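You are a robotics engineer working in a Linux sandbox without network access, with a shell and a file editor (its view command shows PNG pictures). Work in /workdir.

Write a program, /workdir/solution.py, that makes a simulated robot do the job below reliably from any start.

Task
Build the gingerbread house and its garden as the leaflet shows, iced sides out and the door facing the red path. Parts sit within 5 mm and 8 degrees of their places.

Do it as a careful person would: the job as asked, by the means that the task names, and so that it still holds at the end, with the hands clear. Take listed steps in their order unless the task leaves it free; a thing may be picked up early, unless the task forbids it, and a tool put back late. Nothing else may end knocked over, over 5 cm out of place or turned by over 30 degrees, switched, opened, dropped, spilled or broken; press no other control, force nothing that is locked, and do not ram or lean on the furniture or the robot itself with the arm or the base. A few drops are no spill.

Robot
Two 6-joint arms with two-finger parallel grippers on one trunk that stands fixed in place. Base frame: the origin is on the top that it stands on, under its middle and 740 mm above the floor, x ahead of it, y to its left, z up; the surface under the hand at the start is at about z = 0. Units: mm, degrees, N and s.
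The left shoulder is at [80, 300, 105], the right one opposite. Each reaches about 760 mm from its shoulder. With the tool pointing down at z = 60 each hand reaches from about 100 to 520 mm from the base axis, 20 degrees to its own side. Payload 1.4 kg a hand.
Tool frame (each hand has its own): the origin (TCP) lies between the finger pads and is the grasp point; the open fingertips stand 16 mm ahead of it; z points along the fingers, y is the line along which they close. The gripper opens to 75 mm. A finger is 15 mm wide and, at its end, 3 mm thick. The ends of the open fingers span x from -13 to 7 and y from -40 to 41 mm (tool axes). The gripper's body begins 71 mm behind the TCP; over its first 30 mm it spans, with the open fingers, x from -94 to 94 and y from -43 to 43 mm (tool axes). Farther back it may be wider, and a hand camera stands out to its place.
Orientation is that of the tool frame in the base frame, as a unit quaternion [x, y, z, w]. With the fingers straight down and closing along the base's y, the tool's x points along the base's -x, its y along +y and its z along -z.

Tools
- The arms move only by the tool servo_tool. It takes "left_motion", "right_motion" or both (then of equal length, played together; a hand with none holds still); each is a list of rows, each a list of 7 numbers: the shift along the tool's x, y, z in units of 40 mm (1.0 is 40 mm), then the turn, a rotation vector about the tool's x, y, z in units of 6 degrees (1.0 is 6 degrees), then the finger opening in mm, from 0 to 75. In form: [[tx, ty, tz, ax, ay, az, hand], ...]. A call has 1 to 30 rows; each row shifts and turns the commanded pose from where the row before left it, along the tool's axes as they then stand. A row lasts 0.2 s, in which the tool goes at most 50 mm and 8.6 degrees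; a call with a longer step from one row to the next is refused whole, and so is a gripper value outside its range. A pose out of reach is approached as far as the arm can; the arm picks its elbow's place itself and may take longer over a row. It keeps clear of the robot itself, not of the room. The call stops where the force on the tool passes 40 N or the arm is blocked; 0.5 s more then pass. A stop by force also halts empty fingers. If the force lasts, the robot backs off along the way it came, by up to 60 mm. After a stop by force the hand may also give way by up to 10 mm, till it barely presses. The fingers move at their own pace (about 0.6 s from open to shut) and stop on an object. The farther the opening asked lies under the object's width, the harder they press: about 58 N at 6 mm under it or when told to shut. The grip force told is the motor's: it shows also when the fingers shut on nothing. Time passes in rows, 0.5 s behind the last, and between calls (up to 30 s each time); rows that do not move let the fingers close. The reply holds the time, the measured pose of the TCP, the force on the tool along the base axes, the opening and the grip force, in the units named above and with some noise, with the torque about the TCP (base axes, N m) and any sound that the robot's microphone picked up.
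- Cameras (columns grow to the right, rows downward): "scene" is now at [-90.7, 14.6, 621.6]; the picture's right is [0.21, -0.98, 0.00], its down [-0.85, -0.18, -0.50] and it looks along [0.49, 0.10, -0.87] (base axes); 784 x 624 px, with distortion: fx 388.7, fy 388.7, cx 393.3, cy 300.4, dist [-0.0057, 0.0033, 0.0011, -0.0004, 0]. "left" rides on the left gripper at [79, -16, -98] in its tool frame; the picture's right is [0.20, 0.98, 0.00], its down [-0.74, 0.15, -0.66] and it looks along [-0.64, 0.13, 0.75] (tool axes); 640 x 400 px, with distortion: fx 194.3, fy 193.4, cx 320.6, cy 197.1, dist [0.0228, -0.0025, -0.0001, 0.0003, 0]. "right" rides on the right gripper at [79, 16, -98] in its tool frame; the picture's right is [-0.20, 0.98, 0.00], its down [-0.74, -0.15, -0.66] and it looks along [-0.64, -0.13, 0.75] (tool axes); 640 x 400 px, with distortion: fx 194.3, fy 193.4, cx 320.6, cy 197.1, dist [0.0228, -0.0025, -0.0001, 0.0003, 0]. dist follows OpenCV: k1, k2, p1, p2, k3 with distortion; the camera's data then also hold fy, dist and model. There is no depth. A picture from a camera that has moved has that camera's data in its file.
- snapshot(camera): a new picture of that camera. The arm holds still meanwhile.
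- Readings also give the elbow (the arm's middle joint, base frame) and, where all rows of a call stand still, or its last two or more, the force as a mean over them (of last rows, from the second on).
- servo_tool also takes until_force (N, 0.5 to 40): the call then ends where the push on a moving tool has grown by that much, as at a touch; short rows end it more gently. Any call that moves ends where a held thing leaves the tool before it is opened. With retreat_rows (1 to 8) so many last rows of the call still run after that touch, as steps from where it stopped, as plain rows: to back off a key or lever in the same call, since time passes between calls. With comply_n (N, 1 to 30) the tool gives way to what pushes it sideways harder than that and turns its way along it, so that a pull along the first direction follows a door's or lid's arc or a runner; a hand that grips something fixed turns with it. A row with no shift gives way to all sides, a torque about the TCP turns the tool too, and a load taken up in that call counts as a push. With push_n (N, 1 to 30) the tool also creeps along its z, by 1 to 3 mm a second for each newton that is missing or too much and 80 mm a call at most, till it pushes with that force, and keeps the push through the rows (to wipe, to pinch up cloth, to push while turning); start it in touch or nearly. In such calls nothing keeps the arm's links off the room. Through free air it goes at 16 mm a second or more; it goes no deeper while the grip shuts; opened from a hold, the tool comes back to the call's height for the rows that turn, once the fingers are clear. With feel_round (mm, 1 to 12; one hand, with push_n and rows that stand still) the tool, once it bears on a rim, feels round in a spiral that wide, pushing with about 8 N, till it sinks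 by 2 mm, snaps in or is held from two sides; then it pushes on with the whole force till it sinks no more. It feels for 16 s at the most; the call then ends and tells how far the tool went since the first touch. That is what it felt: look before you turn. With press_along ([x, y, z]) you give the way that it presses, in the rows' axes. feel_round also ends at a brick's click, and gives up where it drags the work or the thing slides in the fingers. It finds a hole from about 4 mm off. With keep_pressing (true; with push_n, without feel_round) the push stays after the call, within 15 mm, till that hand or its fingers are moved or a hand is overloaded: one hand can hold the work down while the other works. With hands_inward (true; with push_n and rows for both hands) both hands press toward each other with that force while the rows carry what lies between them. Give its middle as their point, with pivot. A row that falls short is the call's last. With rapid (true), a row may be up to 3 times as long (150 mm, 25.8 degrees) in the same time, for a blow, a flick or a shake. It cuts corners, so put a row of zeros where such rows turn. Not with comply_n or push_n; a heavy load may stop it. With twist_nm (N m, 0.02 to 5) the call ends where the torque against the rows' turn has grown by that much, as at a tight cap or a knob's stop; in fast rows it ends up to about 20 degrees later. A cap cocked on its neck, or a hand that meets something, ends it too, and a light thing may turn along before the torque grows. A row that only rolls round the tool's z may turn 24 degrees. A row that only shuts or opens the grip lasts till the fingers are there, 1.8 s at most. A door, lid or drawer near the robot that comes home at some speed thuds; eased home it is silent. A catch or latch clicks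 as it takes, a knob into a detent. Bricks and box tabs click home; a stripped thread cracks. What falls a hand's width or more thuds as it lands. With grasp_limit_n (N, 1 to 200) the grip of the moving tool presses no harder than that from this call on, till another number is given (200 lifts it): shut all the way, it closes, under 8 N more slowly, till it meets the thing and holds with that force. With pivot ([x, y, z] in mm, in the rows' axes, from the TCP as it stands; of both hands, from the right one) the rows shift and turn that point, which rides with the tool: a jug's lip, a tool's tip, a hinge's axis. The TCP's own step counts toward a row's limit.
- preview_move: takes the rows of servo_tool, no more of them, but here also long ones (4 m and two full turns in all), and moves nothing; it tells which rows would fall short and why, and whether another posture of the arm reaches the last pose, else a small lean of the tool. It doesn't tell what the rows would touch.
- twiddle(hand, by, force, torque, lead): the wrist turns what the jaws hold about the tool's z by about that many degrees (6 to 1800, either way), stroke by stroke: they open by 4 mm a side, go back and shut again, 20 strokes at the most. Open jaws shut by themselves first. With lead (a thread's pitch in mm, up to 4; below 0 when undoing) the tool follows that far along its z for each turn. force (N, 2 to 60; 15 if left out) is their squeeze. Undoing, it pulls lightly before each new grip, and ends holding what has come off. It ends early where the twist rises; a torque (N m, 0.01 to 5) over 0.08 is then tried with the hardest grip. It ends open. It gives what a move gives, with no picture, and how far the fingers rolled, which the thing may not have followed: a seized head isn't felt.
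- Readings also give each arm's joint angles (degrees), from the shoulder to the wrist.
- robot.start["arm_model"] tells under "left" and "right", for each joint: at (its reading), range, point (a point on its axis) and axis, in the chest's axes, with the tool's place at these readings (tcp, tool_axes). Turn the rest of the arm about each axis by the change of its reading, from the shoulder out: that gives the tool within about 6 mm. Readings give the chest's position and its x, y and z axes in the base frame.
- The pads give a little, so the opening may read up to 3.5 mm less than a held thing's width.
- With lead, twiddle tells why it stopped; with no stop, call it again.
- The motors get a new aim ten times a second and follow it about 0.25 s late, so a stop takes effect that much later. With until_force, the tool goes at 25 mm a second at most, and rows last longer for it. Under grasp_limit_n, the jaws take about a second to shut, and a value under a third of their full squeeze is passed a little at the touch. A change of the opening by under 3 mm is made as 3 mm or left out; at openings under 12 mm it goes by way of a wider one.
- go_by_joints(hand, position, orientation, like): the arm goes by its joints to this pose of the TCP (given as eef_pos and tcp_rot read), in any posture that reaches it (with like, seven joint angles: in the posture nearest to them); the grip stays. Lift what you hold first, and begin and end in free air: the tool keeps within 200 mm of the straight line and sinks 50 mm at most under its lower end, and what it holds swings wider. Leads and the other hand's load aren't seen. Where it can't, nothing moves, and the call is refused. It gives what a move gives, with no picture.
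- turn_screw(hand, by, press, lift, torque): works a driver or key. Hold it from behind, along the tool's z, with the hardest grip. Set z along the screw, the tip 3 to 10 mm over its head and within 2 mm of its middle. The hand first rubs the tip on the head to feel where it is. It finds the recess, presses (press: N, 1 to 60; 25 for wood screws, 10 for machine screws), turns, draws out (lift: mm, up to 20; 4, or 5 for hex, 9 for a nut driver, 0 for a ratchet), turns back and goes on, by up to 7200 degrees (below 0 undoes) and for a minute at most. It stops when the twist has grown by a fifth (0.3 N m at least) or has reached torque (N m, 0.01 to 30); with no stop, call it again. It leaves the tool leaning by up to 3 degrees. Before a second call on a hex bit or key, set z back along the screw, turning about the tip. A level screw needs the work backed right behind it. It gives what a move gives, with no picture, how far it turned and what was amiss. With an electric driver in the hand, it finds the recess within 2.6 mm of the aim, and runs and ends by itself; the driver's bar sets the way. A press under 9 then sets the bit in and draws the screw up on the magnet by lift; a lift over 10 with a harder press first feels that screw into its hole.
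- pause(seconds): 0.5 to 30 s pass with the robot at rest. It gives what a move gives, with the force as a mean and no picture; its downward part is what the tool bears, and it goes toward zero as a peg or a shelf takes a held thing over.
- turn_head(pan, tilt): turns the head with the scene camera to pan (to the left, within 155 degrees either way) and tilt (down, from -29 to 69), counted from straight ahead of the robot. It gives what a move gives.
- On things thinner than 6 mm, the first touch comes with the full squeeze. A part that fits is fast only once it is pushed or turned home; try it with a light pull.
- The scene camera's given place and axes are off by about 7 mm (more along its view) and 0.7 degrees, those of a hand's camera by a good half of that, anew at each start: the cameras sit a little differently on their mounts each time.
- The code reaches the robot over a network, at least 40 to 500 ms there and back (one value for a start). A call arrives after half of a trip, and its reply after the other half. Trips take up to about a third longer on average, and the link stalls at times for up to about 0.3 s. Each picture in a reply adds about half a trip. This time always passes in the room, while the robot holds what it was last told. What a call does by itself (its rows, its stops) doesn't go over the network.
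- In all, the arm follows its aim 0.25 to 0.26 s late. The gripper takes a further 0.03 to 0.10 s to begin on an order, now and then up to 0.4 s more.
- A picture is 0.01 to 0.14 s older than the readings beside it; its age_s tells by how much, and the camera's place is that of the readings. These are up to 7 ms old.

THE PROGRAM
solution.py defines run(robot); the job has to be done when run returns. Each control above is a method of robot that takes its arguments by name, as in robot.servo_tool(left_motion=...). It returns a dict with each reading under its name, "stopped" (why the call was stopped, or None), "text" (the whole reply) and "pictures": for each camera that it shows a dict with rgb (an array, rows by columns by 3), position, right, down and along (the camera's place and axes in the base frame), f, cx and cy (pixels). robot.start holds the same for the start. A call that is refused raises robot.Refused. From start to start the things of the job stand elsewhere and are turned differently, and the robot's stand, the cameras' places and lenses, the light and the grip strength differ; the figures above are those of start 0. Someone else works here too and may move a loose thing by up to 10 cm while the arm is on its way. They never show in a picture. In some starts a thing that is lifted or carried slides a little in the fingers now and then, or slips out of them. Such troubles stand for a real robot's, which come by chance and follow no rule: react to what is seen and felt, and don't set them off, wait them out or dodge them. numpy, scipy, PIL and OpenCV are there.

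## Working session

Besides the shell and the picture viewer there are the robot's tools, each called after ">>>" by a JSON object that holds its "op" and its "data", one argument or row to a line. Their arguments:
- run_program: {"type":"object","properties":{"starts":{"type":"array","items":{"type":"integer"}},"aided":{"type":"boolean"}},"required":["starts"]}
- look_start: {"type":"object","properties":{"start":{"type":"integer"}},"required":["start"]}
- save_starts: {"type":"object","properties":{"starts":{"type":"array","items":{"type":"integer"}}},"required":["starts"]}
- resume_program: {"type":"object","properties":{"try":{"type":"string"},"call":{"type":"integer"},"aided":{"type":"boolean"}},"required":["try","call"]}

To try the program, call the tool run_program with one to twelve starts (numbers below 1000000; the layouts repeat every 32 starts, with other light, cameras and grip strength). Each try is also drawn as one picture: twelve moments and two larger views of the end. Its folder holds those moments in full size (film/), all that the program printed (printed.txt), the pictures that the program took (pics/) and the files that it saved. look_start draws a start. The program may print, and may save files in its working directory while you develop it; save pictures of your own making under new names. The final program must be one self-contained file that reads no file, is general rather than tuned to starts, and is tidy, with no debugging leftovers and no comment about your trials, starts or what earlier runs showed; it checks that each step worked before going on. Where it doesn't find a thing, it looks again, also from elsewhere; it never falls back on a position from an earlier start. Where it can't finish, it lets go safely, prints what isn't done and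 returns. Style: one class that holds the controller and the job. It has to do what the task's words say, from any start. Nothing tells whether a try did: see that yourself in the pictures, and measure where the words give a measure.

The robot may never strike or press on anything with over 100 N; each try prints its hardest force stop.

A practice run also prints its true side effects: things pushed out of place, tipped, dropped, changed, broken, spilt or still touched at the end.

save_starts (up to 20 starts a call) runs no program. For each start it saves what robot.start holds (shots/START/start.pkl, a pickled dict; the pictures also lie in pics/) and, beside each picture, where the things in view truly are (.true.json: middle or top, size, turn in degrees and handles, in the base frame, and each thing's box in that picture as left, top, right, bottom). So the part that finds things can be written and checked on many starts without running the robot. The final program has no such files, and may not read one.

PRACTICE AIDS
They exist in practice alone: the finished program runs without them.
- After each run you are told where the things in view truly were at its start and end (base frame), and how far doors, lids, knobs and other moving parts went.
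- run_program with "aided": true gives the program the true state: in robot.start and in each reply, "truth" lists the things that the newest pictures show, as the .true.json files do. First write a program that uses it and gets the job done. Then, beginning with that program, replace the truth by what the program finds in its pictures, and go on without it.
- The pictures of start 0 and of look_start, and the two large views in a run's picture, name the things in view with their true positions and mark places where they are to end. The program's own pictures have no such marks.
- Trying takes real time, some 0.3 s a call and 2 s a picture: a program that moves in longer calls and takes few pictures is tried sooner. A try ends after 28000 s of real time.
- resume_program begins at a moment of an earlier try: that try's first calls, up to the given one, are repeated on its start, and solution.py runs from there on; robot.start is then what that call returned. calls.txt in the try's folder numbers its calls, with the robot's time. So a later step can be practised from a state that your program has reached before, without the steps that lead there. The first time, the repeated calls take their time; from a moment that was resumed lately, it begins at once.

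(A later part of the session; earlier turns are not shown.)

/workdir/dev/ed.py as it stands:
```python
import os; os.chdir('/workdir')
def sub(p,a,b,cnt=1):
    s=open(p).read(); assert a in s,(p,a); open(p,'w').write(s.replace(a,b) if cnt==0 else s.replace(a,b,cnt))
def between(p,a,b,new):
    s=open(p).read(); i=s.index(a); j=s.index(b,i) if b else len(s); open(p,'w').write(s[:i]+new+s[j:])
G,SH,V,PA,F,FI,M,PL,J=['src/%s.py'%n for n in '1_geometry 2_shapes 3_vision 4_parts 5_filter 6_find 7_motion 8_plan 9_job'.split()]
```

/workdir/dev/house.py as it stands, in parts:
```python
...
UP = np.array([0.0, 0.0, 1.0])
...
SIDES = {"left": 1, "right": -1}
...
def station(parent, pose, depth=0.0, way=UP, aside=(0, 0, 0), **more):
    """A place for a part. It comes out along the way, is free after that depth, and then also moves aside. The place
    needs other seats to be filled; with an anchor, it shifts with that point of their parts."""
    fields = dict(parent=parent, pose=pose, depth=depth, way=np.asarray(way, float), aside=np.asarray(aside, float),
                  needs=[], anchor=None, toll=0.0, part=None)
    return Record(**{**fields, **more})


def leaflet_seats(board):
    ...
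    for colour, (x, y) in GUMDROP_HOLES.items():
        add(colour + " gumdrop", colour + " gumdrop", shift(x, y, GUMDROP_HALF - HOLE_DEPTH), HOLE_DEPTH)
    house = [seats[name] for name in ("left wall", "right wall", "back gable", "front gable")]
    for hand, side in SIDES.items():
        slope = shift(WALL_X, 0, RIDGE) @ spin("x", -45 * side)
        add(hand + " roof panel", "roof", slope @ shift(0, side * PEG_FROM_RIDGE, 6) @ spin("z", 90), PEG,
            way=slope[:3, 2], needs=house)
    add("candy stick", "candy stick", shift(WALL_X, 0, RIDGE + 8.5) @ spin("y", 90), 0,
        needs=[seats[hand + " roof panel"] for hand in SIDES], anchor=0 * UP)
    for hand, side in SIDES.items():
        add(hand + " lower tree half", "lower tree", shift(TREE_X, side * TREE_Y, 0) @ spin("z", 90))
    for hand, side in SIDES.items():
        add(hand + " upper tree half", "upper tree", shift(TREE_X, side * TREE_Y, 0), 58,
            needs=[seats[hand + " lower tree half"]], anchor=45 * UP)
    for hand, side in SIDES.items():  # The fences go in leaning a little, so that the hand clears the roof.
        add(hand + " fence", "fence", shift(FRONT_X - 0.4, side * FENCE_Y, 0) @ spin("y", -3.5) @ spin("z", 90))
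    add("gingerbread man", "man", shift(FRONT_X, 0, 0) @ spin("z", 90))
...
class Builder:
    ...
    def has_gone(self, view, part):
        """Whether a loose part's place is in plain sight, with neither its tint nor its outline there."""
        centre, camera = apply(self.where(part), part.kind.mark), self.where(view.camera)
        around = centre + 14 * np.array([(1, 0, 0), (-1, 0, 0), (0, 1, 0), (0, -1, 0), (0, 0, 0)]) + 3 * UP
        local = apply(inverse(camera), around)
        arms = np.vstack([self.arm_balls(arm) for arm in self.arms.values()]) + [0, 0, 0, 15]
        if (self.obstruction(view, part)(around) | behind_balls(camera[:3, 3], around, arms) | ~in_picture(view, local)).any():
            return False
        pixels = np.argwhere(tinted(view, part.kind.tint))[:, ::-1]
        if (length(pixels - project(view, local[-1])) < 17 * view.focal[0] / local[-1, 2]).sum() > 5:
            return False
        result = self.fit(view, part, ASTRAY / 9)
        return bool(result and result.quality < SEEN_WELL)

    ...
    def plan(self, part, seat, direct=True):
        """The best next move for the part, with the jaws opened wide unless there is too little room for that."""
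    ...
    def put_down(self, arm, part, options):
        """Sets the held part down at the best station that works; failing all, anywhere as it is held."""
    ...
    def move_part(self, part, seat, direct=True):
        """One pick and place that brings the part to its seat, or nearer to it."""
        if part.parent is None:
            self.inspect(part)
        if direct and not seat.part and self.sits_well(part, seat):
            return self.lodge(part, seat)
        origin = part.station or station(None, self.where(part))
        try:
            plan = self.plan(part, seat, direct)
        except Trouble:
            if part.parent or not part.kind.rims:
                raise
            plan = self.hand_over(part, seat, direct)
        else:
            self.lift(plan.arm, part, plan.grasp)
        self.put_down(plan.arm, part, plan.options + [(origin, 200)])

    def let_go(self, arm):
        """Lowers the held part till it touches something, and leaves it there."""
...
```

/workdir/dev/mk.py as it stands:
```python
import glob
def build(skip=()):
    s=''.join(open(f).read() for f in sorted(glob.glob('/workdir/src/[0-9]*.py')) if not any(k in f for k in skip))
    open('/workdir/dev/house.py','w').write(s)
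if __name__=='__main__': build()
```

```bash
cd /workdir; cat src/8_plan.py; cat src/5_filter.py
```

```text
    # ------------------------------------------------------------ choosing grasps and stations

    def at_station(self, place, height=0.0):
        """A part's pose at the station, or that far along the way out of it."""
        offset = place.way * height + place.aside * max(0.0, height - place.depth - 2)
        for seat in place.needs if place.anchor is not None and self.is_ready(place) else ():
            moved = apply(seat.part.pose, place.anchor) - apply(seat.pose, place.anchor)
            offset = offset + moved[0] * [1, 1, 0] / len(place.needs)
        return self.where(place.parent) @ shift(*offset) @ place.pose

    def is_ready(self, place):
        return all(seat.part for seat in place.needs)

    def is_clear(self, part, place):
        """Whether no other spare part is where this one is to stand."""
        others = [(other.shape, self.where(other)) for other in self.spare_parts() if other.found and other is not part]
        return self.clearance(specks(apply(self.at_station(place), part.shape.hull))[None], others, table=False)[0] > 1

    def departure(self, part):
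        """The station that a part is at, as it truly stands or lies there, or is held out by the other hand."""
        if self.is_held(part):
            return station(part, np.eye(4), 1.0)
        origin, world = part.station or station(None, None), self.where(part)
        axes = world[:3, :3].T @ self.where(origin.parent)[:3, :3]
        level = np.degrees(np.arctan2(world[2, 1], world[2, 0])) if len(part.kind.turns) > 2 else 0
        return station(part, spin("z", level), origin.depth, axes @ origin.way, axes @ origin.aside)

    def withdrawn(self, arm, part, place, tools):
        """Where the open hand comes from and goes to, for these tool poses on the part at the station: with the
        fingertips clear of the part, and tilted between its jaws as far as the joints need it."""
        pose = self.at_station(place)
        way = self.where(place.parent)[:3, :3] @ place.way
        rise = (apply(pose, part.shape.hull) @ way).max() - tools[..., :3, 3] @ way + 28
        options = np.array([shift(*np.multiply.outer(way, rise)) @ tools @ spin("y", tilt) for tilt in (0, 12, -12, 25, -25)])
        rooms = np.minimum(self.room(arm, options), 9)
        return np.take_along_axis(options, rooms.argmax(0)[None, ..., None, None], 0)[0]

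    def room(self, arm, tools):
        return joint_room(solve_joints(arm.side, tools) - self.joint_error(arm, JOINT_MIDDLE))

    def grasp_costs(self, arm, part, place, holds):
        """How awkward each grasp (columns) is with the part in each of its turns (rows) at the station."""
        holds_at = part.kind.turns[:, None] @ np.array([grasp.pose for grasp in holds])
        tools = self.at_station(place) @ holds_at
        usable = (tools[..., 2, 2] < -0.3) & (np.abs(tools[..., 2, 1]) < (0.8 if place.depth else 0.42))
        usable[usable] = self.room(arm, tools[usable]) > LEAST_ROOM
        tools, widths = tools[usable], np.broadcast_to([grasp.width for grasp in holds], usable.shape)[usable]
        stages = np.array([tools, self.at_station(place, place.depth + HOVER) @ holds_at[usable],
                           self.withdrawn(arm, part, place, tools)])
        room = self.room(arm, stages).min(0)
        gaps = np.where(room > LEAST_ROOM, 8.0, LEAST_GAP)
        itself = [] if arm.held is part else [(part.shape, self.at_station(place))]
        giving = self.other(arm).held is part and place.parent is part
        robot = np.vstack([TRUNK_BALLS, self.arm_balls(self.other(arm))]) if giving else TRUNK_BALLS
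        checks = list(zip(stages, (itself, [], []), [part.spare] * 3)) + [(tools, [], 0)] * giving
        for width, (stage, also, spare) in itertools.product(np.unique(widths), checks):
            hand = hand_balls(arm.side, min(width + spare, 75))
            hand[:, 3] += 0.03 * length(hand[:, :3] - 16 * UP)
            chosen = (gaps > LEAST_GAP) & (widths == width)
            if chosen.any():
                joints = solve_joints(arm.side, stage[chosen])
                balls = np.concatenate([carried(stage[chosen], hand), link_balls(arm.side, joints)[:, 7:]], 1)
                gaps[chosen] = np.min([gaps[chosen], (self.self_gap(arm, joints, False) + 2 - part.berth) / 3,
                                       self.clearance(balls, self.obstacles(part) + also, robot, most=8.0)], 0)
        reach = length(tools[:, :2, 3] - [60, 300 * arm.side])
        awkward = 10 / np.maximum(gaps, 1) + 12 * np.maximum(1 - gaps, 0) + 14 / np.maximum(room - 1, 0.1)
        awkward += (reach / 520) ** 4 + 2 * (1 + tools[:, 2, 2])
        costs = np.full(usable.shape, np.inf)
        costs[usable] = np.where(gaps > LEAST_GAP, awkward, np.inf)
        seating = place.depth and place.parent is not part
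        return costs + [grasp.cost + (grasp.unfit if seating else 0) for grasp in holds]

    def resting_places(self, part, count, rests):
        """Free places on the table or a tray where the part can be laid down in one of these poses."""
        hull, board = part.shape.hull[::3], self.where(self.board)
        spots = np.c_[self.random.uniform(90, 420, 1500), self.random.uniform(-330, 480, 1500), np.zeros(1500)]
        spots[:, 2] = self.ground(spots)
        rests = np.array(rests)[self.random.integers(len(rests), size=1500)]
        poses = shift(*spots.T) @ spin("z", self.random.uniform(0, 360, 1500)) @ rests
        points = apply(poses, hull)
        wider = points + 10 * unit((points - spots[:, None]) * [1, 1, 0])
        good = (self.ground(wider) == spots[:, 2:]).all(1) & (spots[:, 2] != board[2, 3])
        good &= spots[:, 1] < self.where(self.trays["rack"])[1, 3] + 130
        poses, points = poses[good], points[good]
        gaps = self.clearance(specks(points), self.obstacles(part, *self.tops), table=False)
        chosen = np.flatnonzero(gaps > 14)[:count]
        return [station(None, poses[k], toll=6 + 60 / gaps[k] + 2 * (poses[k, 2, 3] > TRAY_TOP)) for k in chosen]

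    def lodgings(self, part, seat):
        """Other empty seats and slots that the part can stand in for a while."""
        forms = LODGINGS.get(part.name, (part.name,))
        seats = [other for other in self.seats + self.slots if other is not seat and other.form in forms
                 and not other.part and self.is_ready(other)]
        turns = FLIPS if len(part.kind.turns) == 1 else FLIPS[:1]
        return [Record(**{**vars(other), "pose": other.pose @ turn, "toll": 9.0})
                for other in seats if self.is_clear(part, other) for turn in turns]

    def varied(self, part, costs):
        """Costs with more chance in them the more often the part has given trouble."""
        return costs + self.random.exponential(4 * part.setbacks + 1e-6, costs.shape)

    def choose_rim(self, part, tolls):
        """The arm and grasp that lift a fallen plate best, with a toll on each arm."""
        arms, rims, place = list(self.arms.values()), part.kind.rims, self.departure(part)
        for part.spare in (ROOMY, SNUG):
            costs = self.varied(part, np.array([self.grasp_costs(arm, part, place, rims)[0] for arm in arms]))
            if np.isfinite(costs).any():
                arm, grasp = np.unravel_index(np.argmin(costs + tolls[:, None]), costs.shape)
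                return arms[arm], rims[grasp]
        raise Trouble(f"no way to lift the {part.name}")

    def choose_meeting(self, arm, part, tolls):
        """Joint readings at which the other hand can best take the plate from this one, with a toll on each grasp."""
        taker, holds, now, merits = self.other(arm), part.kind.grasps, arm.joints, []
        poses = shift(*self.random.uniform((230, -130, 180), (430, 130, 320), (20000, 3)).T)
        poses[:, :3, :3] = Rotation.from_quat(self.random.normal(size=(len(poses), 4))).as_matrix()
        takes = poses @ shift(0, 0, 50) @ FLIPS[:, None] @ POINT_DOWN
        good = (poses[:, 2, 2] > 0.3) & (self.room(arm, self.tool_for(arm, poses)) > 14) & (self.room(taker, takes).max(0) > 14)
        joints = solve_joints(arm.side, self.tool_for(arm, poses[good])) - self.joint_error(arm, JOINT_MIDDLE)
        joints = joints[self.arm_clearance(arm, joints) > 30][:40] if len(joints) else joints
        for arm.joints in joints:
            merits.append(np.exp(-(self.grasp_costs(taker, part, self.departure(part), holds) + tolls) / 3).sum())
        arm.joints = now
        if not any(merits):
            raise Trouble(f"no way to hand the {part.name} over")
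        return joints[np.argmax(merits)]

    def plan(self, part, seat, direct=True):
        """The best next move for the part, with the jaws opened wide unless there is too little room for that."""
        plans = []
        for part.spare in (ROOMY, SNUG):
            plans.append(self.weigh_moves(part, seat, direct))
            if plans[-1].cost < 24:
                break
        best = min(plans, key=lambda plan: plan.cost + 4 * (plan.spare == SNUG))
        if not np.isfinite(best.cost):
            raise Trouble(f"no way to take the {part.name} to its place")
        part.spare = best.spare
        self.attach(part, part.parent, best.turn)
        return best

    def costs_at(self, part, place):
        """The costs of all grasps of the left arm, and then of the right one."""
        return np.concatenate([self.grasp_costs(arm, part, place, part.kind.grasps) for arm in self.arms.values()], 1)

    def stopovers(self, part, seat, direct, taking=np.inf):
        """The seat and, unless the part is easily taken right there, other stations on its way. With them come what
        each grasp (columns) costs there, and the cost that is still to go from there."""
        places, costs = [seat], [self.costs_at(part, seat).min(0) + (0 if self.is_clear(part, seat) else np.inf)]
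        if not direct or (taking + costs[0]).min() > 17:
            places += self.lodgings(part, seat) if part.kind.rims else self.resting_places(part, 50, part.kind.rests)
            costs += [self.costs_at(part, place).min(0) for place in places[1:]]
        costs, to_go = np.array(costs), np.r_[0, np.full(len(places) - 1, np.inf)]
        for _ in range(3):
            holding = (costs + to_go[:, None]).min(0)
            to_go[1:] = (costs[1:] + holding).min(1) + [place.toll for place in places[1:]]
        return places, costs, to_go if direct else np.r_[np.inf, np.minimum(to_go[1:], 99)]

    def weigh_moves(self, part, seat, direct):
        """The arm, grasp and stations for the next move of the part toward its seat, with as few regrasps as will do."""
        holds, arms, origin = part.kind.grasps, list(self.arms.values()), self.departure(part)
        taking = self.varied(part, self.costs_at(part, origin)) + np.repeat([np.inf if arm.held else 0 for arm in arms], len(holds))
        places, costs, to_go = self.stopovers(part, seat, direct, taking.min(0))
        totals = taking + (costs + to_go[:, None]).min(0)
        turn, choice = np.unravel_index(np.argmin(totals), totals.shape)
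        order = np.argsort(np.minimum(costs[:, choice], 1e3) + to_go)[:8]
        return Record(arm=arms[choice // len(holds)], grasp=holds[choice % len(holds)], cost=totals.min(), spare=part.spare,
                      options=[(places[k], to_go[k]) for k in order], turn=origin.pose @ part.kind.turns[turn])

# ---------------------------------------------------------------- the controller and the job

# An arm's errors, per joint: offset, sag per N m, change over the range, play; then the twist of its foot.
JOINT_PLAY = np.array([0.16, 0.07, 0.07, 0.12, 0.2, 0.15])
ARM_SPREAD = np.diag(np.r_[np.r_[[1, 1, 1.2, 2.8, 1.8, 3.3], [0.01, 0.08, 0.15, 0.6, 1.5, 2], [0.3] * 6, JOINT_PLAY] ** 2,
                           np.diag(spread(1.5, 0.2))])
USUAL_ERRORS = np.r_[np.zeros(6), [0, 0.05, 0.08, 0.25, 0.5, 0], np.zeros(18)]
JOINT_MIDDLE = np.array([0.0, 25, 75, 60, 0, 0])
FIT_FLOOR = spread(0.12, 0.15)
ON_TABLE = spread((1, 1, 0.02), (0.01, 0.01, 0.4))
IN_SLOT = spread((0.8, 0.7, 0.3), (1.5, 0.4, 0.9))
IN_JAWS = spread((1, 0.1, 1), (0.2, 1.6, 0.2))
LOOSE_IN_SEAT = spread((1, 1, 3), (5, 5, 2))
ASTRAY = spread(3, 5)
SEEN_WELL = 0.52
SIZE_DOUBT = {"board": 0.0005, "jaws": 0.0, "lollipop": 0.025, "gumdrop": 0.025, "stick": 0.015}
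PAD_GIVE = 0.8
ROW_UNITS = np.r_[[40.0] * 3, [6 * DEGREE] * 3]
DITHER = np.array([0.95, 1.8, -2.2, 1.7, 1.5, 1.3])
ROOMY, SNUG = 16.0, 8.0  # by how much the jaws open wider than the part
HOVER, POISE = 20.0, 5.0  # heights over a seat's mouth at which a part arrives and is lined up
LEAST_ROOM, LEAST_GAP = 1.8, -1.5
SHOULDER, SHOULDER_LAG = np.eye(6)[1], 0.6
PARK = np.array([55.0, -2, 80, 75, 0, 0])


class Trouble(Exception):
    """A step did not work out as it should."""


class Hemmed(Trouble):
    """An arm has no clear way to its goal."""


class Turned(Trouble):
    """A part has turned so far in the jaws that the arm needs a new plan."""


class Builder:
    def __init__(self, robot):
        self.robot = robot
        self.random = np.random.default_rng(0)
        self.covariance = np.zeros((0, 0))
        self.frames, self.things, self.parts, self.arms = [], [], [], {}
        for hand, side in SIDES.items():
            joints = read_joints(hand, robot.start)
            arm = self.add_frame(hand, None, ARM_SPREAD, side=side, errors=USUAL_ERRORS.copy(), joints=joints,
                                 command=joints, opening=75.0, width=75.0, squeeze=0.0, held=None, grasp=None, parked=False, trust=0.0,
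                                 way_back=None, hover=None, witness=False)
            arm.camera = self.add_frame(hand, arm, spread((3, 3.5, 4.5), 0.45), CAMERA_MOUNTS[hand], white=None)
            arm.jaws = self.add_frame("jaws", arm, spread(0.25, 0.4), slack=None)
            self.arms[hand] = arm
        self.head = self.add_frame("head", None, spread(1e-3, 1e-3))
        self.scene = self.add_frame("scene", self.head, spread((5, 5, 9), 0.7), white=None)
        self.board = self.add_thing("board", slack=9 * ON_TABLE)
        self.trays = {name: self.add_thing("tray", slack=9 * ON_TABLE) for name in STOCK}
        self.tops = [self.board, *self.trays.values()]
        self.seats = leaflet_seats(self.board)
        self.surroundings, self.gaze, self.slots = [], None, []
        for name, tray in self.trays.items():
            for form, pose in STOCK[name]:
                part = self.add_part(form)
                part.station, part.slack = station(tray, pose, TAB, form=form, part=part), 4 * IN_SLOT
                self.slots.append(part.station)
                self.reset(part, tray, pose, 2 * IN_SLOT)
        for form in LOOSE:
            self.add_part(form)

    # ------------------------------------------------------------ what is where

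    def add_frame(self, name, parent, covariance, pose=np.eye(4), errors=None, **more):
        """Adds an arm, a camera or a thing to the filter; its error is a twist in its own frame."""
        start = len(self.covariance)
        frame = Record(name=name, parent=parent, pose=pose, errors=errors, at=slice(start, start + len(covariance)), **more)
        self.covariance = np.pad(self.covariance, (0, len(covariance)))
        self.frames.append(frame)
        self.loosen(frame, covariance)
        return frame

    def add_thing(self, form, slack):
        """Slack is how far the thing may have slid when it is not quite where it was."""
        thing = self.add_frame(form, None, slack, shape=SHAPES[form], slack=slack, found=False)
        self.things.append(thing)
        return thing

    def add_part(self, form):
        part = self.add_thing(form, slack=ASTRAY)
        vars(part).update(kind=KINDS[form], station=None, looks=0, setbacks=0, berth=0.0, ghost=False, spare=ROOMY)
        self.parts.append(part)
        return part

    def loosen(self, frame, covariance):
        self.covariance[frame.at, frame.at] += covariance

    def reset(self, frame, parent, pose, covariance):
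        """Forgets a thing's pose and takes this one, relative to the parent."""
        frame.parent, frame.pose = parent, pose
        self.covariance[frame.at] = self.covariance[:, frame.at] = 0
        self.loosen(frame, covariance)

    def remap(self, frame, mapping):
        self.covariance[frame.at] = mapping @ self.covariance
        self.covariance[:, frame.at] = self.covariance @ mapping.T

    def attach(self, frame, parent, turn=np.eye(4)):
        """Lets a thing move with another parent from now on; a turn of its symmetry may rename its axes."""
        world = self.where(frame) @ turn
        self.remap(frame, adjoint(inverse(world)) @ (self.twists(frame) - self.twists(parent)))
        frame.parent, frame.pose, frame.slack = parent, inverse(self.where(parent)) @ world, turned(frame.slack, turn)

    def error_basis(self, arm, joints):
        terms = (np.ones(6), gravity_torques(arm.side, joints), (joints - JOINT_MIDDLE) / 50, np.ones(6))
        return np.hstack([np.diag(term) for term in terms])

    def joint_error(self, arm, joints):
        return self.error_basis(arm, joints) @ arm.errors[:24]

    def arm_pose(self, arm, joints):
        return from_twist(arm.errors[24:]) @ tool_pose(arm.side, joints + self.joint_error(arm, joints))

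    def aim(self, arm, pose):
        """The joint readings at which the tool truly has this pose."""
        joints = solve_joints(arm.side, inverse(from_twist(arm.errors[24:])) @ pose)
        return joints - self.joint_error(arm, joints - self.joint_error(arm, joints))

    def where(self, frame):
        if frame is None:
            return np.eye(4)
        if frame.errors is None:
            return self.where(frame.parent) @ frame.pose
        return self.arm_pose(frame, frame.joints)

    def twists(self, frame):
        """How each of the filter's errors moves the frame, as twists in the base frame."""
        if frame is None:
            return np.zeros((6, len(self.covariance)))
        matrix = self.twists(frame.parent)
        if frame.errors is None:
            matrix[:, frame.at] = adjoint(self.where(frame))
        else:
            by_joint = joint_twists(frame.side, frame.joints) @ self.error_basis(frame, frame.joints)
            matrix[:, frame.at] = np.hstack([by_joint, np.eye(6)])
        return matrix

    def relative_errors(self, frame, reference):
        """How each of the filter's errors moves the frame against the reference, in the frame's axes."""
        return adjoint(inverse(self.where(frame))) @ (self.twists(frame) - self.twists(reference))

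    def doubt(self, frame, reference):
        mapping = self.relative_errors(frame, reference)
        return mapping @ self.covariance @ mapping.T + 1e-12 * np.eye(6)

    def correct(self, frame, reference, twist, information):
        """Takes in that the frame is best estimated as off by this twist, with that much new information."""
        shared = self.covariance @ self.relative_errors(frame, reference).T
        prior = self.doubt(frame, reference)
        change = shared @ np.linalg.solve(prior, twist)
        self.covariance -= shared @ np.linalg.solve(np.eye(6) + information @ prior, information) @ shared.T
        self.covariance = (self.covariance + self.covariance.T) / 2
        for other in self.frames:
            if other.errors is None:
                other.pose = other.pose @ from_twist(change[other.at])
            else:
                other.errors = other.errors + change[other.at]

    def constrain(self, frame, reference, slopes, errors, deviation):
        """Takes in that these errors, which change with the frame's twist by the slopes, are about zero."""
        information = slopes.T @ slopes / deviation ** 2
        total = np.linalg.inv(self.doubt(frame, reference)) + information
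        self.correct(frame, reference, np.linalg.solve(total, -slopes.T @ errors / deviation ** 2), information)

    def track_arm(self, arm, joints):
        """Takes new joint readings; the play of the joints is known less the farther they have moved."""
        kept = np.exp(-np.abs(joints - arm.joints).max() / 12)
        play = slice(arm.at.start + 18, arm.at.start + 24)
        self.covariance[play] *= kept
        self.covariance[:, play] *= kept
        self.covariance[play, play] += np.diag((1 - kept ** 2) * JOINT_PLAY ** 2)
        arm.errors[18:24] *= kept
        arm.joints = joints

    def known(self):
        return [thing for thing in self.things if thing.found]

    def is_held(self, thing):
        return any(arm.held is thing for arm in self.arms.values())

    def middle(self, thing):
        return apply(self.where(thing), (thing.shape.low + thing.shape.high) / 2)[0]

    def ground(self, points):
        """The height of the table, board or tray under each point."""
        heights = np.zeros(points.shape[:-1])
        for top in self.tops:
            pose = self.where(top)
            over = (np.abs(apply(inverse(pose), points)[..., :2]) < top.shape.high[:2]).all(-1)
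            heights[over] = pose[2, 3]
        return heights

    # ------------------------------------------------------------ seeing

    def take_view(self, camera):
        picture = self.robot.snapshot(camera=camera.name)["pictures"][camera.name]
        view = make_view(picture, camera)
        if camera is self.scene:
            self.head.pose = picture_pose(picture)
        else:
            arm = camera.parent
            self.track_arm(arm, solve_joints(arm.side, picture_pose(picture) @ inverse(CAMERA_MOUNTS[arm.name])))
            arm.jaws.shape = jaw_shape(arm.width)
            self.observe(view, arm.jaws)
        return view

    def arm_balls(self, arm):
        hand = carried(self.where(arm), hand_balls(arm.side, arm.width))
        return np.vstack([hand, link_balls(arm.side, arm.joints)])

    def obstruction(self, view, thing):
        """A test for which points (base frame) are hidden by the robot or by things other than this one."""
        eye = self.where(view.camera)[:3, 3]
        balls = np.vstack([POLE_BALLS] + [self.arm_balls(arm) for arm in self.arms.values() if arm.jaws is not thing])
        balls = balls[length(balls[:, :3] - eye) > balls[:, 3] + 45]
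        others = [(other.shape, inverse(self.where(other))) for other in self.known() if other is not thing]

        def hidden(points):
            blocked = behind_balls(eye, points, balls)
            for form, local in others:
                blocked |= blocks_sight(form, (local @ np.r_[eye, 1])[:3], apply(local, points), -0.3)
            return blocked | (points[:, 2] < -2)
        return hidden

    def edges_in_sight(self, view, thing):
        """A function from the thing's pose in the camera's frame to those of its edge samples that show. A held
        thing is narrower along the jaws' way."""
        camera, hidden, form = self.where(view.camera), self.obstruction(view, thing), thing.shape
        for arm in self.arms.values():
            if arm.held is thing:
                squeeze = np.diag([1, min(1, (arm.width + PAD_GIVE) / arm.grasp.width), 1, 1])
                form = shape((form.solids, form.edges), frame=inverse(thing.pose) @ squeeze @ thing.pose)

        def visible(pose):
            edges = facing_edges(view, pose, form.edges, 400)
            edges = edges[~blocks_sight(form, inverse(pose)[:3, 3], edges["point"], 0.6)]
            if thing.name == "candy stick":  # Its stripes blur when it is seen end on.
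                edges = edges[np.abs(unit(inverse(pose)[:3, 3] - edges["point"])[:, 2]) < 0.94]
            return edges[~hidden(apply(camera @ pose, edges["point"]))]
        return visible

    def fit(self, view, thing, slack=0.0):
        """Fits the thing's edges to the picture, within what is known of its pose; changes nothing."""
        root = np.linalg.cholesky(self.doubt(thing, view.camera) + slack)
        pose = inverse(self.where(view.camera)) @ self.where(thing)
        strains = [SIZE_DOUBT.get(thing.name.split()[-1], 0.005) * np.eye(3)]
        if self.is_held(thing):
            strains.append(0.015 * np.outer(thing.pose[1, :3], thing.pose[1, :3]))
        if "lollipop" in thing.name:  # One picture does not show how far the stick points toward the camera.
            tipping = np.outer(UP, unit(inverse(pose)[:3, 3] * [1, 1, 0]))
            strains.append(0.3 * (tipping - tipping.T))
        if thing.name == "roof" and pose[2, 3] < 150:
            view = halved(view)
        result = fit_edges(view, pose, root, self.edges_in_sight(view, thing), np.array(strains),
                           thing.name == "candy stick", self.random)
        if result:
            result.slack = slack
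        return result

    def accept(self, view, thing, result):
        self.loosen(thing, result.slack)
        information = result.information @ np.linalg.inv(np.eye(6) + FIT_FLOOR @ result.information)
        self.correct(thing, view.camera, result.twist, information)
        if thing is self.board and view.camera.white is None:
            snow = np.c_[self.random.uniform(-100, 100, (400, 2)), np.zeros(400)]
            snow = apply(inverse(self.where(view.camera)) @ self.where(thing), snow)
            colours = sample(view.image, project(view, snow[in_picture(view, snow)])[None])[0]
            view.camera.white = np.median(colours[colours[:, 2] >= np.percentile(colours[:, 2], 70)], 0)

    def find_ends(self, view, stick):
        """Slides the candy stick along itself in the filter to where its ends fit; its sides do not tell that."""
        pose, best, slide = stick.pose, 0.0, 0.0
        for offset in range(-80, 81, 8):
            stick.pose = pose @ shift(0, 0, offset)
            result = self.fit(view, stick, spread((0.5, 0.5, 3), 0.5))
            if result and result.quality > SEEN_WELL and result.evidence + 5 * (offset == 0) > best:
                best, slide = result.evidence + 5 * (offset == 0), offset + result.twist[2]
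        stick.pose = pose @ shift(0, 0, slide * (abs(slide) > 2))
        self.loosen(stick, spread((0, 0, min(abs(slide), 3)), 0))

    def observe(self, view, thing):
        """Updates the thing from the picture. True if it was seen, False if it is missing, None if out of sight."""
        if thing.name == "candy stick":
            self.find_ends(view, thing)
        result = self.fit(view, thing)
        if result is None:
            return None
        slid = thing.slack is not None and self.fit(view, thing, thing.slack)
        if slid and slid.evidence > result.evidence + 3 + 0.04 * len(result.edges):
            result = slid
        if result.quality > SEEN_WELL:
            self.accept(view, thing, result)
        return bool(result.quality > SEEN_WELL)

    def look(self, camera, *things):
        """Takes a picture and updates the things from it in turn; tells what was seen of the last."""
        view = self.take_view(camera)
        return [self.observe(view, thing) for thing in things if thing and thing.found][-1]
```

```bash
cd /workdir/dev; cat > e2.py <<'EOF'
from ed import *
sub(FI, "for arm in self.arms.values()]) + [0, 0, 0, 15]", "for arm in self.arms.values()]) + [0, 0, 0, 35]")
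sub(J, """        self.put_down(plan.arm, part, plan.options + [(origin, 200)])
""", """        self.put_down(plan.arm, part, plan.options + [(origin, 200)])
        part.setbacks += plan.options[0][0] is seat and not seat.part
""")
sub(PA, '''    needs other seats to be filled; with an anchor, it shifts with that point of their parts."""''',
        '''    needs other seats to be filled; with an anchor, it follows that point of their parts along some axes."""''')
sub(PA, "needs=[], anchor=None, toll=0.0, part=None)", "needs=[], anchor=None, follows=(1, 1, 0), toll=0.0, part=None)")
sub(PA, "for hand in SIDES], anchor=0 * UP)", "for hand in SIDES], anchor=0 * UP, follows=(0, 1, 0))")
sub(PL, "moved[0] * [1, 1, 0] / len(place.needs)", "moved[0] * place.follows / len(place.needs)")
EOF
python e2.py; python mk.py; wc house.py; cat spy.py; cat par.sh; cat fin.py
```

```text
  2418  15821 131109 house.py
"""Dev wrapper: logs calls, pictures and filter states."""
import os, sys, time, pickle, io, json, traceback, gzip
sys.path.insert(0,'/workdir/dev')
import house
from house import *
np.set_printoptions(precision=1,suppress=True,linewidth=200)
SHARED={}
for n,s in SHAPES.items(): SHARED['S'+n]=s
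for n,k in KINDS.items(): SHARED['K'+n]=k
IDS={id(v):k for k,v in SHARED.items()}
class P(pickle.Pickler):
    def persistent_id(s,o): return IDS.get(id(o))
class U(pickle.Unpickler):
    def persistent_load(s,k): return SHARED[k]
def dump(o,path):
    with gzip.open(path,'wb',compresslevel=1) as f: P(f).dump(o)
def load(path):
    with gzip.open(path,'rb') as f: return U(f).load()
def state(b): return {k:v for k,v in vars(b).items() if k not in('robot','dir','log')}
def restore(path,cls=Builder):
    b=cls.__new__(cls); vars(b).update(load(path))
    for a in b.arms.values():
        if not hasattr(a,'grasp'): a.grasp=Record(width=getattr(a,'span',6),girth=getattr(a,'span',6),unfit=0,cost=0)
    for a in b.arms.values(): vars(a).setdefault('witness',False); vars(a).setdefault('squeeze',15.)
    for x in b.seats+b.slots+[p.station for p in b.parts if p.station]:
        if hasattr(x,'anchors'):
            x.needs=[a for a,_ in x.anchors]; x.anchor=np.array(x.anchors[0][1],float) if x.anchors and x.form!='roof' else None; x.tries=14; del x.anchors
    for p in b.parts:
        vars(p).setdefault('berth',0.); vars(p).setdefault('ghost',False); vars(p).setdefault('spare',16.)
    return b
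class Abort(Exception): pass
class Spy:
    limit=2000
    def __init__(s,robot,d): s.r=robot; s.n=0; s.d=d; s.start=robot.start; s.Refused=robot.Refused; s.t=robot.start.get('t',0); s.truth=None; s.f=open(d+'/calls.pkl','wb'); s.last=None
    def __getattr__(s,name):
        f=getattr(s.r,name)
        def call(**k):
            r=f(**k); s.n+=1; s.t=r.get('t',s.t); s.truth=r.get('truth') or s.truth
            if name not in('snapshot','preview_move'): s.last=r
            if s.n>s.limit: raise Abort()
            pickle.dump((s.n,name,k,{a:v for a,v in r.items() if a not in('pictures',)}),s.f); s.f.flush()
            if name=='snapshot': dump(r['pictures'][k['camera']],'%s/p%04d.gz'%(s.d,s.n))
            if 'sound' in r.get('text','') or 'thud' in r.get('text','') or 'crack' in r.get('text',''): print(s.n,'TEXT',[l for l in r['text'].split('\n') if 'sound' in l or 'thud' in l or 'crack' in l])
            return r
        return call
def tw(T):
    t=to_twist(T); return np.r_[t[:3],t[3:]/DEGREE]
class Dev(Builder):
    def say(s,*a):
        line=' '.join(map(str,('%d t%.0f'%(s.robot.n,s.robot.t),)+a)); s.log.write(line+'\n'); s.log.flush()
    def note(s,*a):
        s.log.write(' '.join(map(str,('   %d'%s.robot.n,)+a))+'\n'); s.log.flush()
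    def take_view(s,camera):
        dump(state(s),'%s/s%04d.gz'%(s.dir,s.robot.n+1)); return super().take_view(camera)
    def observe(s,view,thing):
        a=s.where(thing); c=s.where(view.camera); s._q=[]; r=super().observe(view,thing)
        d=tw(inverse(inverse(c)@a)@inverse(s.where(view.camera))@s.where(thing))
        s.note('see',view.camera.name,thing.name,r,s._q,'d',d,'sd',np.sqrt(np.diag(s.doubt(thing,view.camera)))/np.r_[1,1,1,[DEGREE]*3]); return r
    def fit(s,view,thing,slack=0.0):
        r=super().fit(view,thing,slack)
        if r and hasattr(s,'_q') and len(s._q)<3: s._q.append('n%d q%.2f e%.0f b%s'%(len(r.edges),r.quality,r.evidence,','.join('%.0f'%x for x in r.faults)))
        return r
    def play(s,arm,path,**k):
        try: return super().play(arm,path,**k)
        finally:
            r=s.robot.last; e=tool_pose(arm.side,arm.joints)[:3,3]-tool_pose(arm.side,arm.command)[:3,3]
            s.note('play',sys._getframe(1).f_code.co_name,sys._getframe(2).f_code.co_name,arm.name,len(path),'at',s.where(arm)[:3,3],'lag',e,'F',np.array(r[arm.name+'_force']),'w',arm.width,'f%.0f'%arm.squeeze,r['stopped'] or '')
    def plan(s,part,seat,*a,**k):
        t=time.time(); r=super().plan(part,seat,*a,**k); s.say('plan',part.name,r.arm.name,'cost %.1f spare %d'%(r.cost,r.spare),'%.1fs'%(time.time()-t)); return r
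    def move_part(s,part,*a,**k):
        dump(state(s),'%s/m%04d.gz'%(s.dir,s.robot.n)); s.say('MOVE',part.name,s.middle(part))
        return super().move_part(part,*a,**k)
    most=10
    def note_setback(s,part,e):
        s.say('TROUBLE',e); s.most-=1; part.setbacks+=1; part.berth+=10*isinstance(e,Hemmed)
        if s.most<0: raise Abort()
    def permitted(s,arm,path):
        r=super().permitted(arm,path)
        if not r: s.say('HEMMED',arm.name,'%.0f'%s.self_gap(arm,path).min())
        return r
    def has_gone(s,v,p):
        r=super().has_gone(v,p)
        if r: s.say('gone',p.name,s.middle(p))
        return r
    def scan(s,v,t,*a,**k):
        r=super().scan(v,t,*a,**k)
        if r: s.note('found',t.name,v.camera.name,s.middle(t))
        return r
    def heights_over(s,part,place):
        h=super().heights_over(part,place)
        s.note('height',h,'of %.0f'%place.depth,tw(inverse(s.at_station(place))@s.where(part))); return h
    def steer(s,*a,**k):
        try: return super().steer(*a,**k)
        except Turned: s.say('TURNED'); raise
    def check_house(s):
        s.say('CHECK'); dump(state(s),'%s/m%04d.gz'%(s.dir,s.robot.n)); super().check_house()
    def release(s,arm,part,place):
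        s.note('release',part.name,getattr(place,'name','table'),'err',tw(inverse(s.at_station(place))@s.where(part))); super().release(arm,part,place)
        s.say('PUT',part.name,'>',getattr(place,'name','table'),tw(inverse(s.at_station(place))@s.where(part)))
def go(robot,resume=None,cls=Dev,job=None):
    d='/workdir/logs/%s_%d'%(time.strftime('%d%H%M%S'),os.getpid()); os.makedirs(d); print('LOG',d); t0=time.time()
    spy=Spy(robot,d)
    if resume: b=restore(resume,cls); b.robot=spy; spy.n=int(resume[-7:-3])
    else: b=cls(spy)
    b.dir=d; b.log=open(d+'/log.txt','w')
    try: (job or (lambda b: b.run()))(b)
    except Exception: print(traceback.format_exc()[-300:]); b.log.write(traceback.format_exc())
    print('EMPTY',[x.name for x in b.seats if not x.part],'real %.0f'%(time.time()-t0))
    dump(state(b),d+'/end.gz'); b.say('END real %.0f cpu %.0f'%(time.time()-t0,time.process_time()))
#!/bin/bash
# par.sh script "args1" "args2"
export OMP_NUM_THREADS=1 OPENBLAS_NUM_THREADS=1
cd /workdir/dev; (python $1 $2 > a.txt 2>&1 &  sleep 1; python $1 $3 > b.txt 2>&1; wait); cat a.txt b.txt
# fin.py logid... : last true poses (aided runs) against the seats, in the true board's frame
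from rd import *
import glob
NAMES={'wall':'side wall','roof':'roof panel','lower tree':'lower tree half','upper tree':'upper tree half','fence':'garden fence','man':'gingerbread man'}
def expected():
    out=[]
    for s in leaflet_seats(None):
        sh=SHAPES[s.form]; c=apply(s.pose,(sh.low+sh.high)/2)[0]+[0,0,18]; out.append((s.name,NAMES.get(s.form,s.form),c,s))
    return out
def judge(things,board):
    B=shift(*board['centre'][:2],0)@spin('z',board['yaw']+90); res=[]
    for name,form,c,seat in expected():
        cand=[t for t in things if t['name']==form]
        if not cand: res.append((name,None)); continue
        P=apply(inverse(B),np.array([t['centre'] for t in cand],float))+[.9,0,0]
        near=np.flatnonzero(length(P-c)<25); k=near[-1] if len(near) else np.argmin(length(P-c)); t=cand[k]
        res.append((name,P[k]-c,t))
    return res
def show(res,board):
    line=[]
    for r in res:
        if r[1] is None: line.append(r[0]+':?'); continue
        n,d,t=r; tilt=t['tilt']; tilt=abs(tilt-45) if 'roof' in n else tilt
        yaw=(t['yaw']-board['yaw']+45)%90-45 if not any(k in n for k in('lolli','gumdrop')) else 0
        if length(d)>2.6 or tilt>3 or abs(yaw)>3: line.append('%s%s %s t%d y%d'%('**' if length(d)>5 or tilt>8 or abs(yaw)>8 else '',n,np.round(d).astype(int),tilt,yaw))
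    return '; '.join(line)
if __name__=='__main__':
  for k in sys.argv[1:]:
    d=sorted(glob.glob('/workdir/logs/*%s*'%k))[-1]; C=calls(d)
    last=max([int(l.split()[0]) for l in open(d+'/log.txt') if ' PUT ' in l or 'TROUBLE' in l] or [0])
    def tr(c):
        t=c[3].get('truth') or []; return t['things'] if isinstance(t,dict) else t
    things=[t for n in sorted(C) if n>last-12 for t in tr(C[n])]
    board=[t for t in things if t['name']=='snow board'][-1]
    print(k,len(C),show(judge(things,board),board))
```

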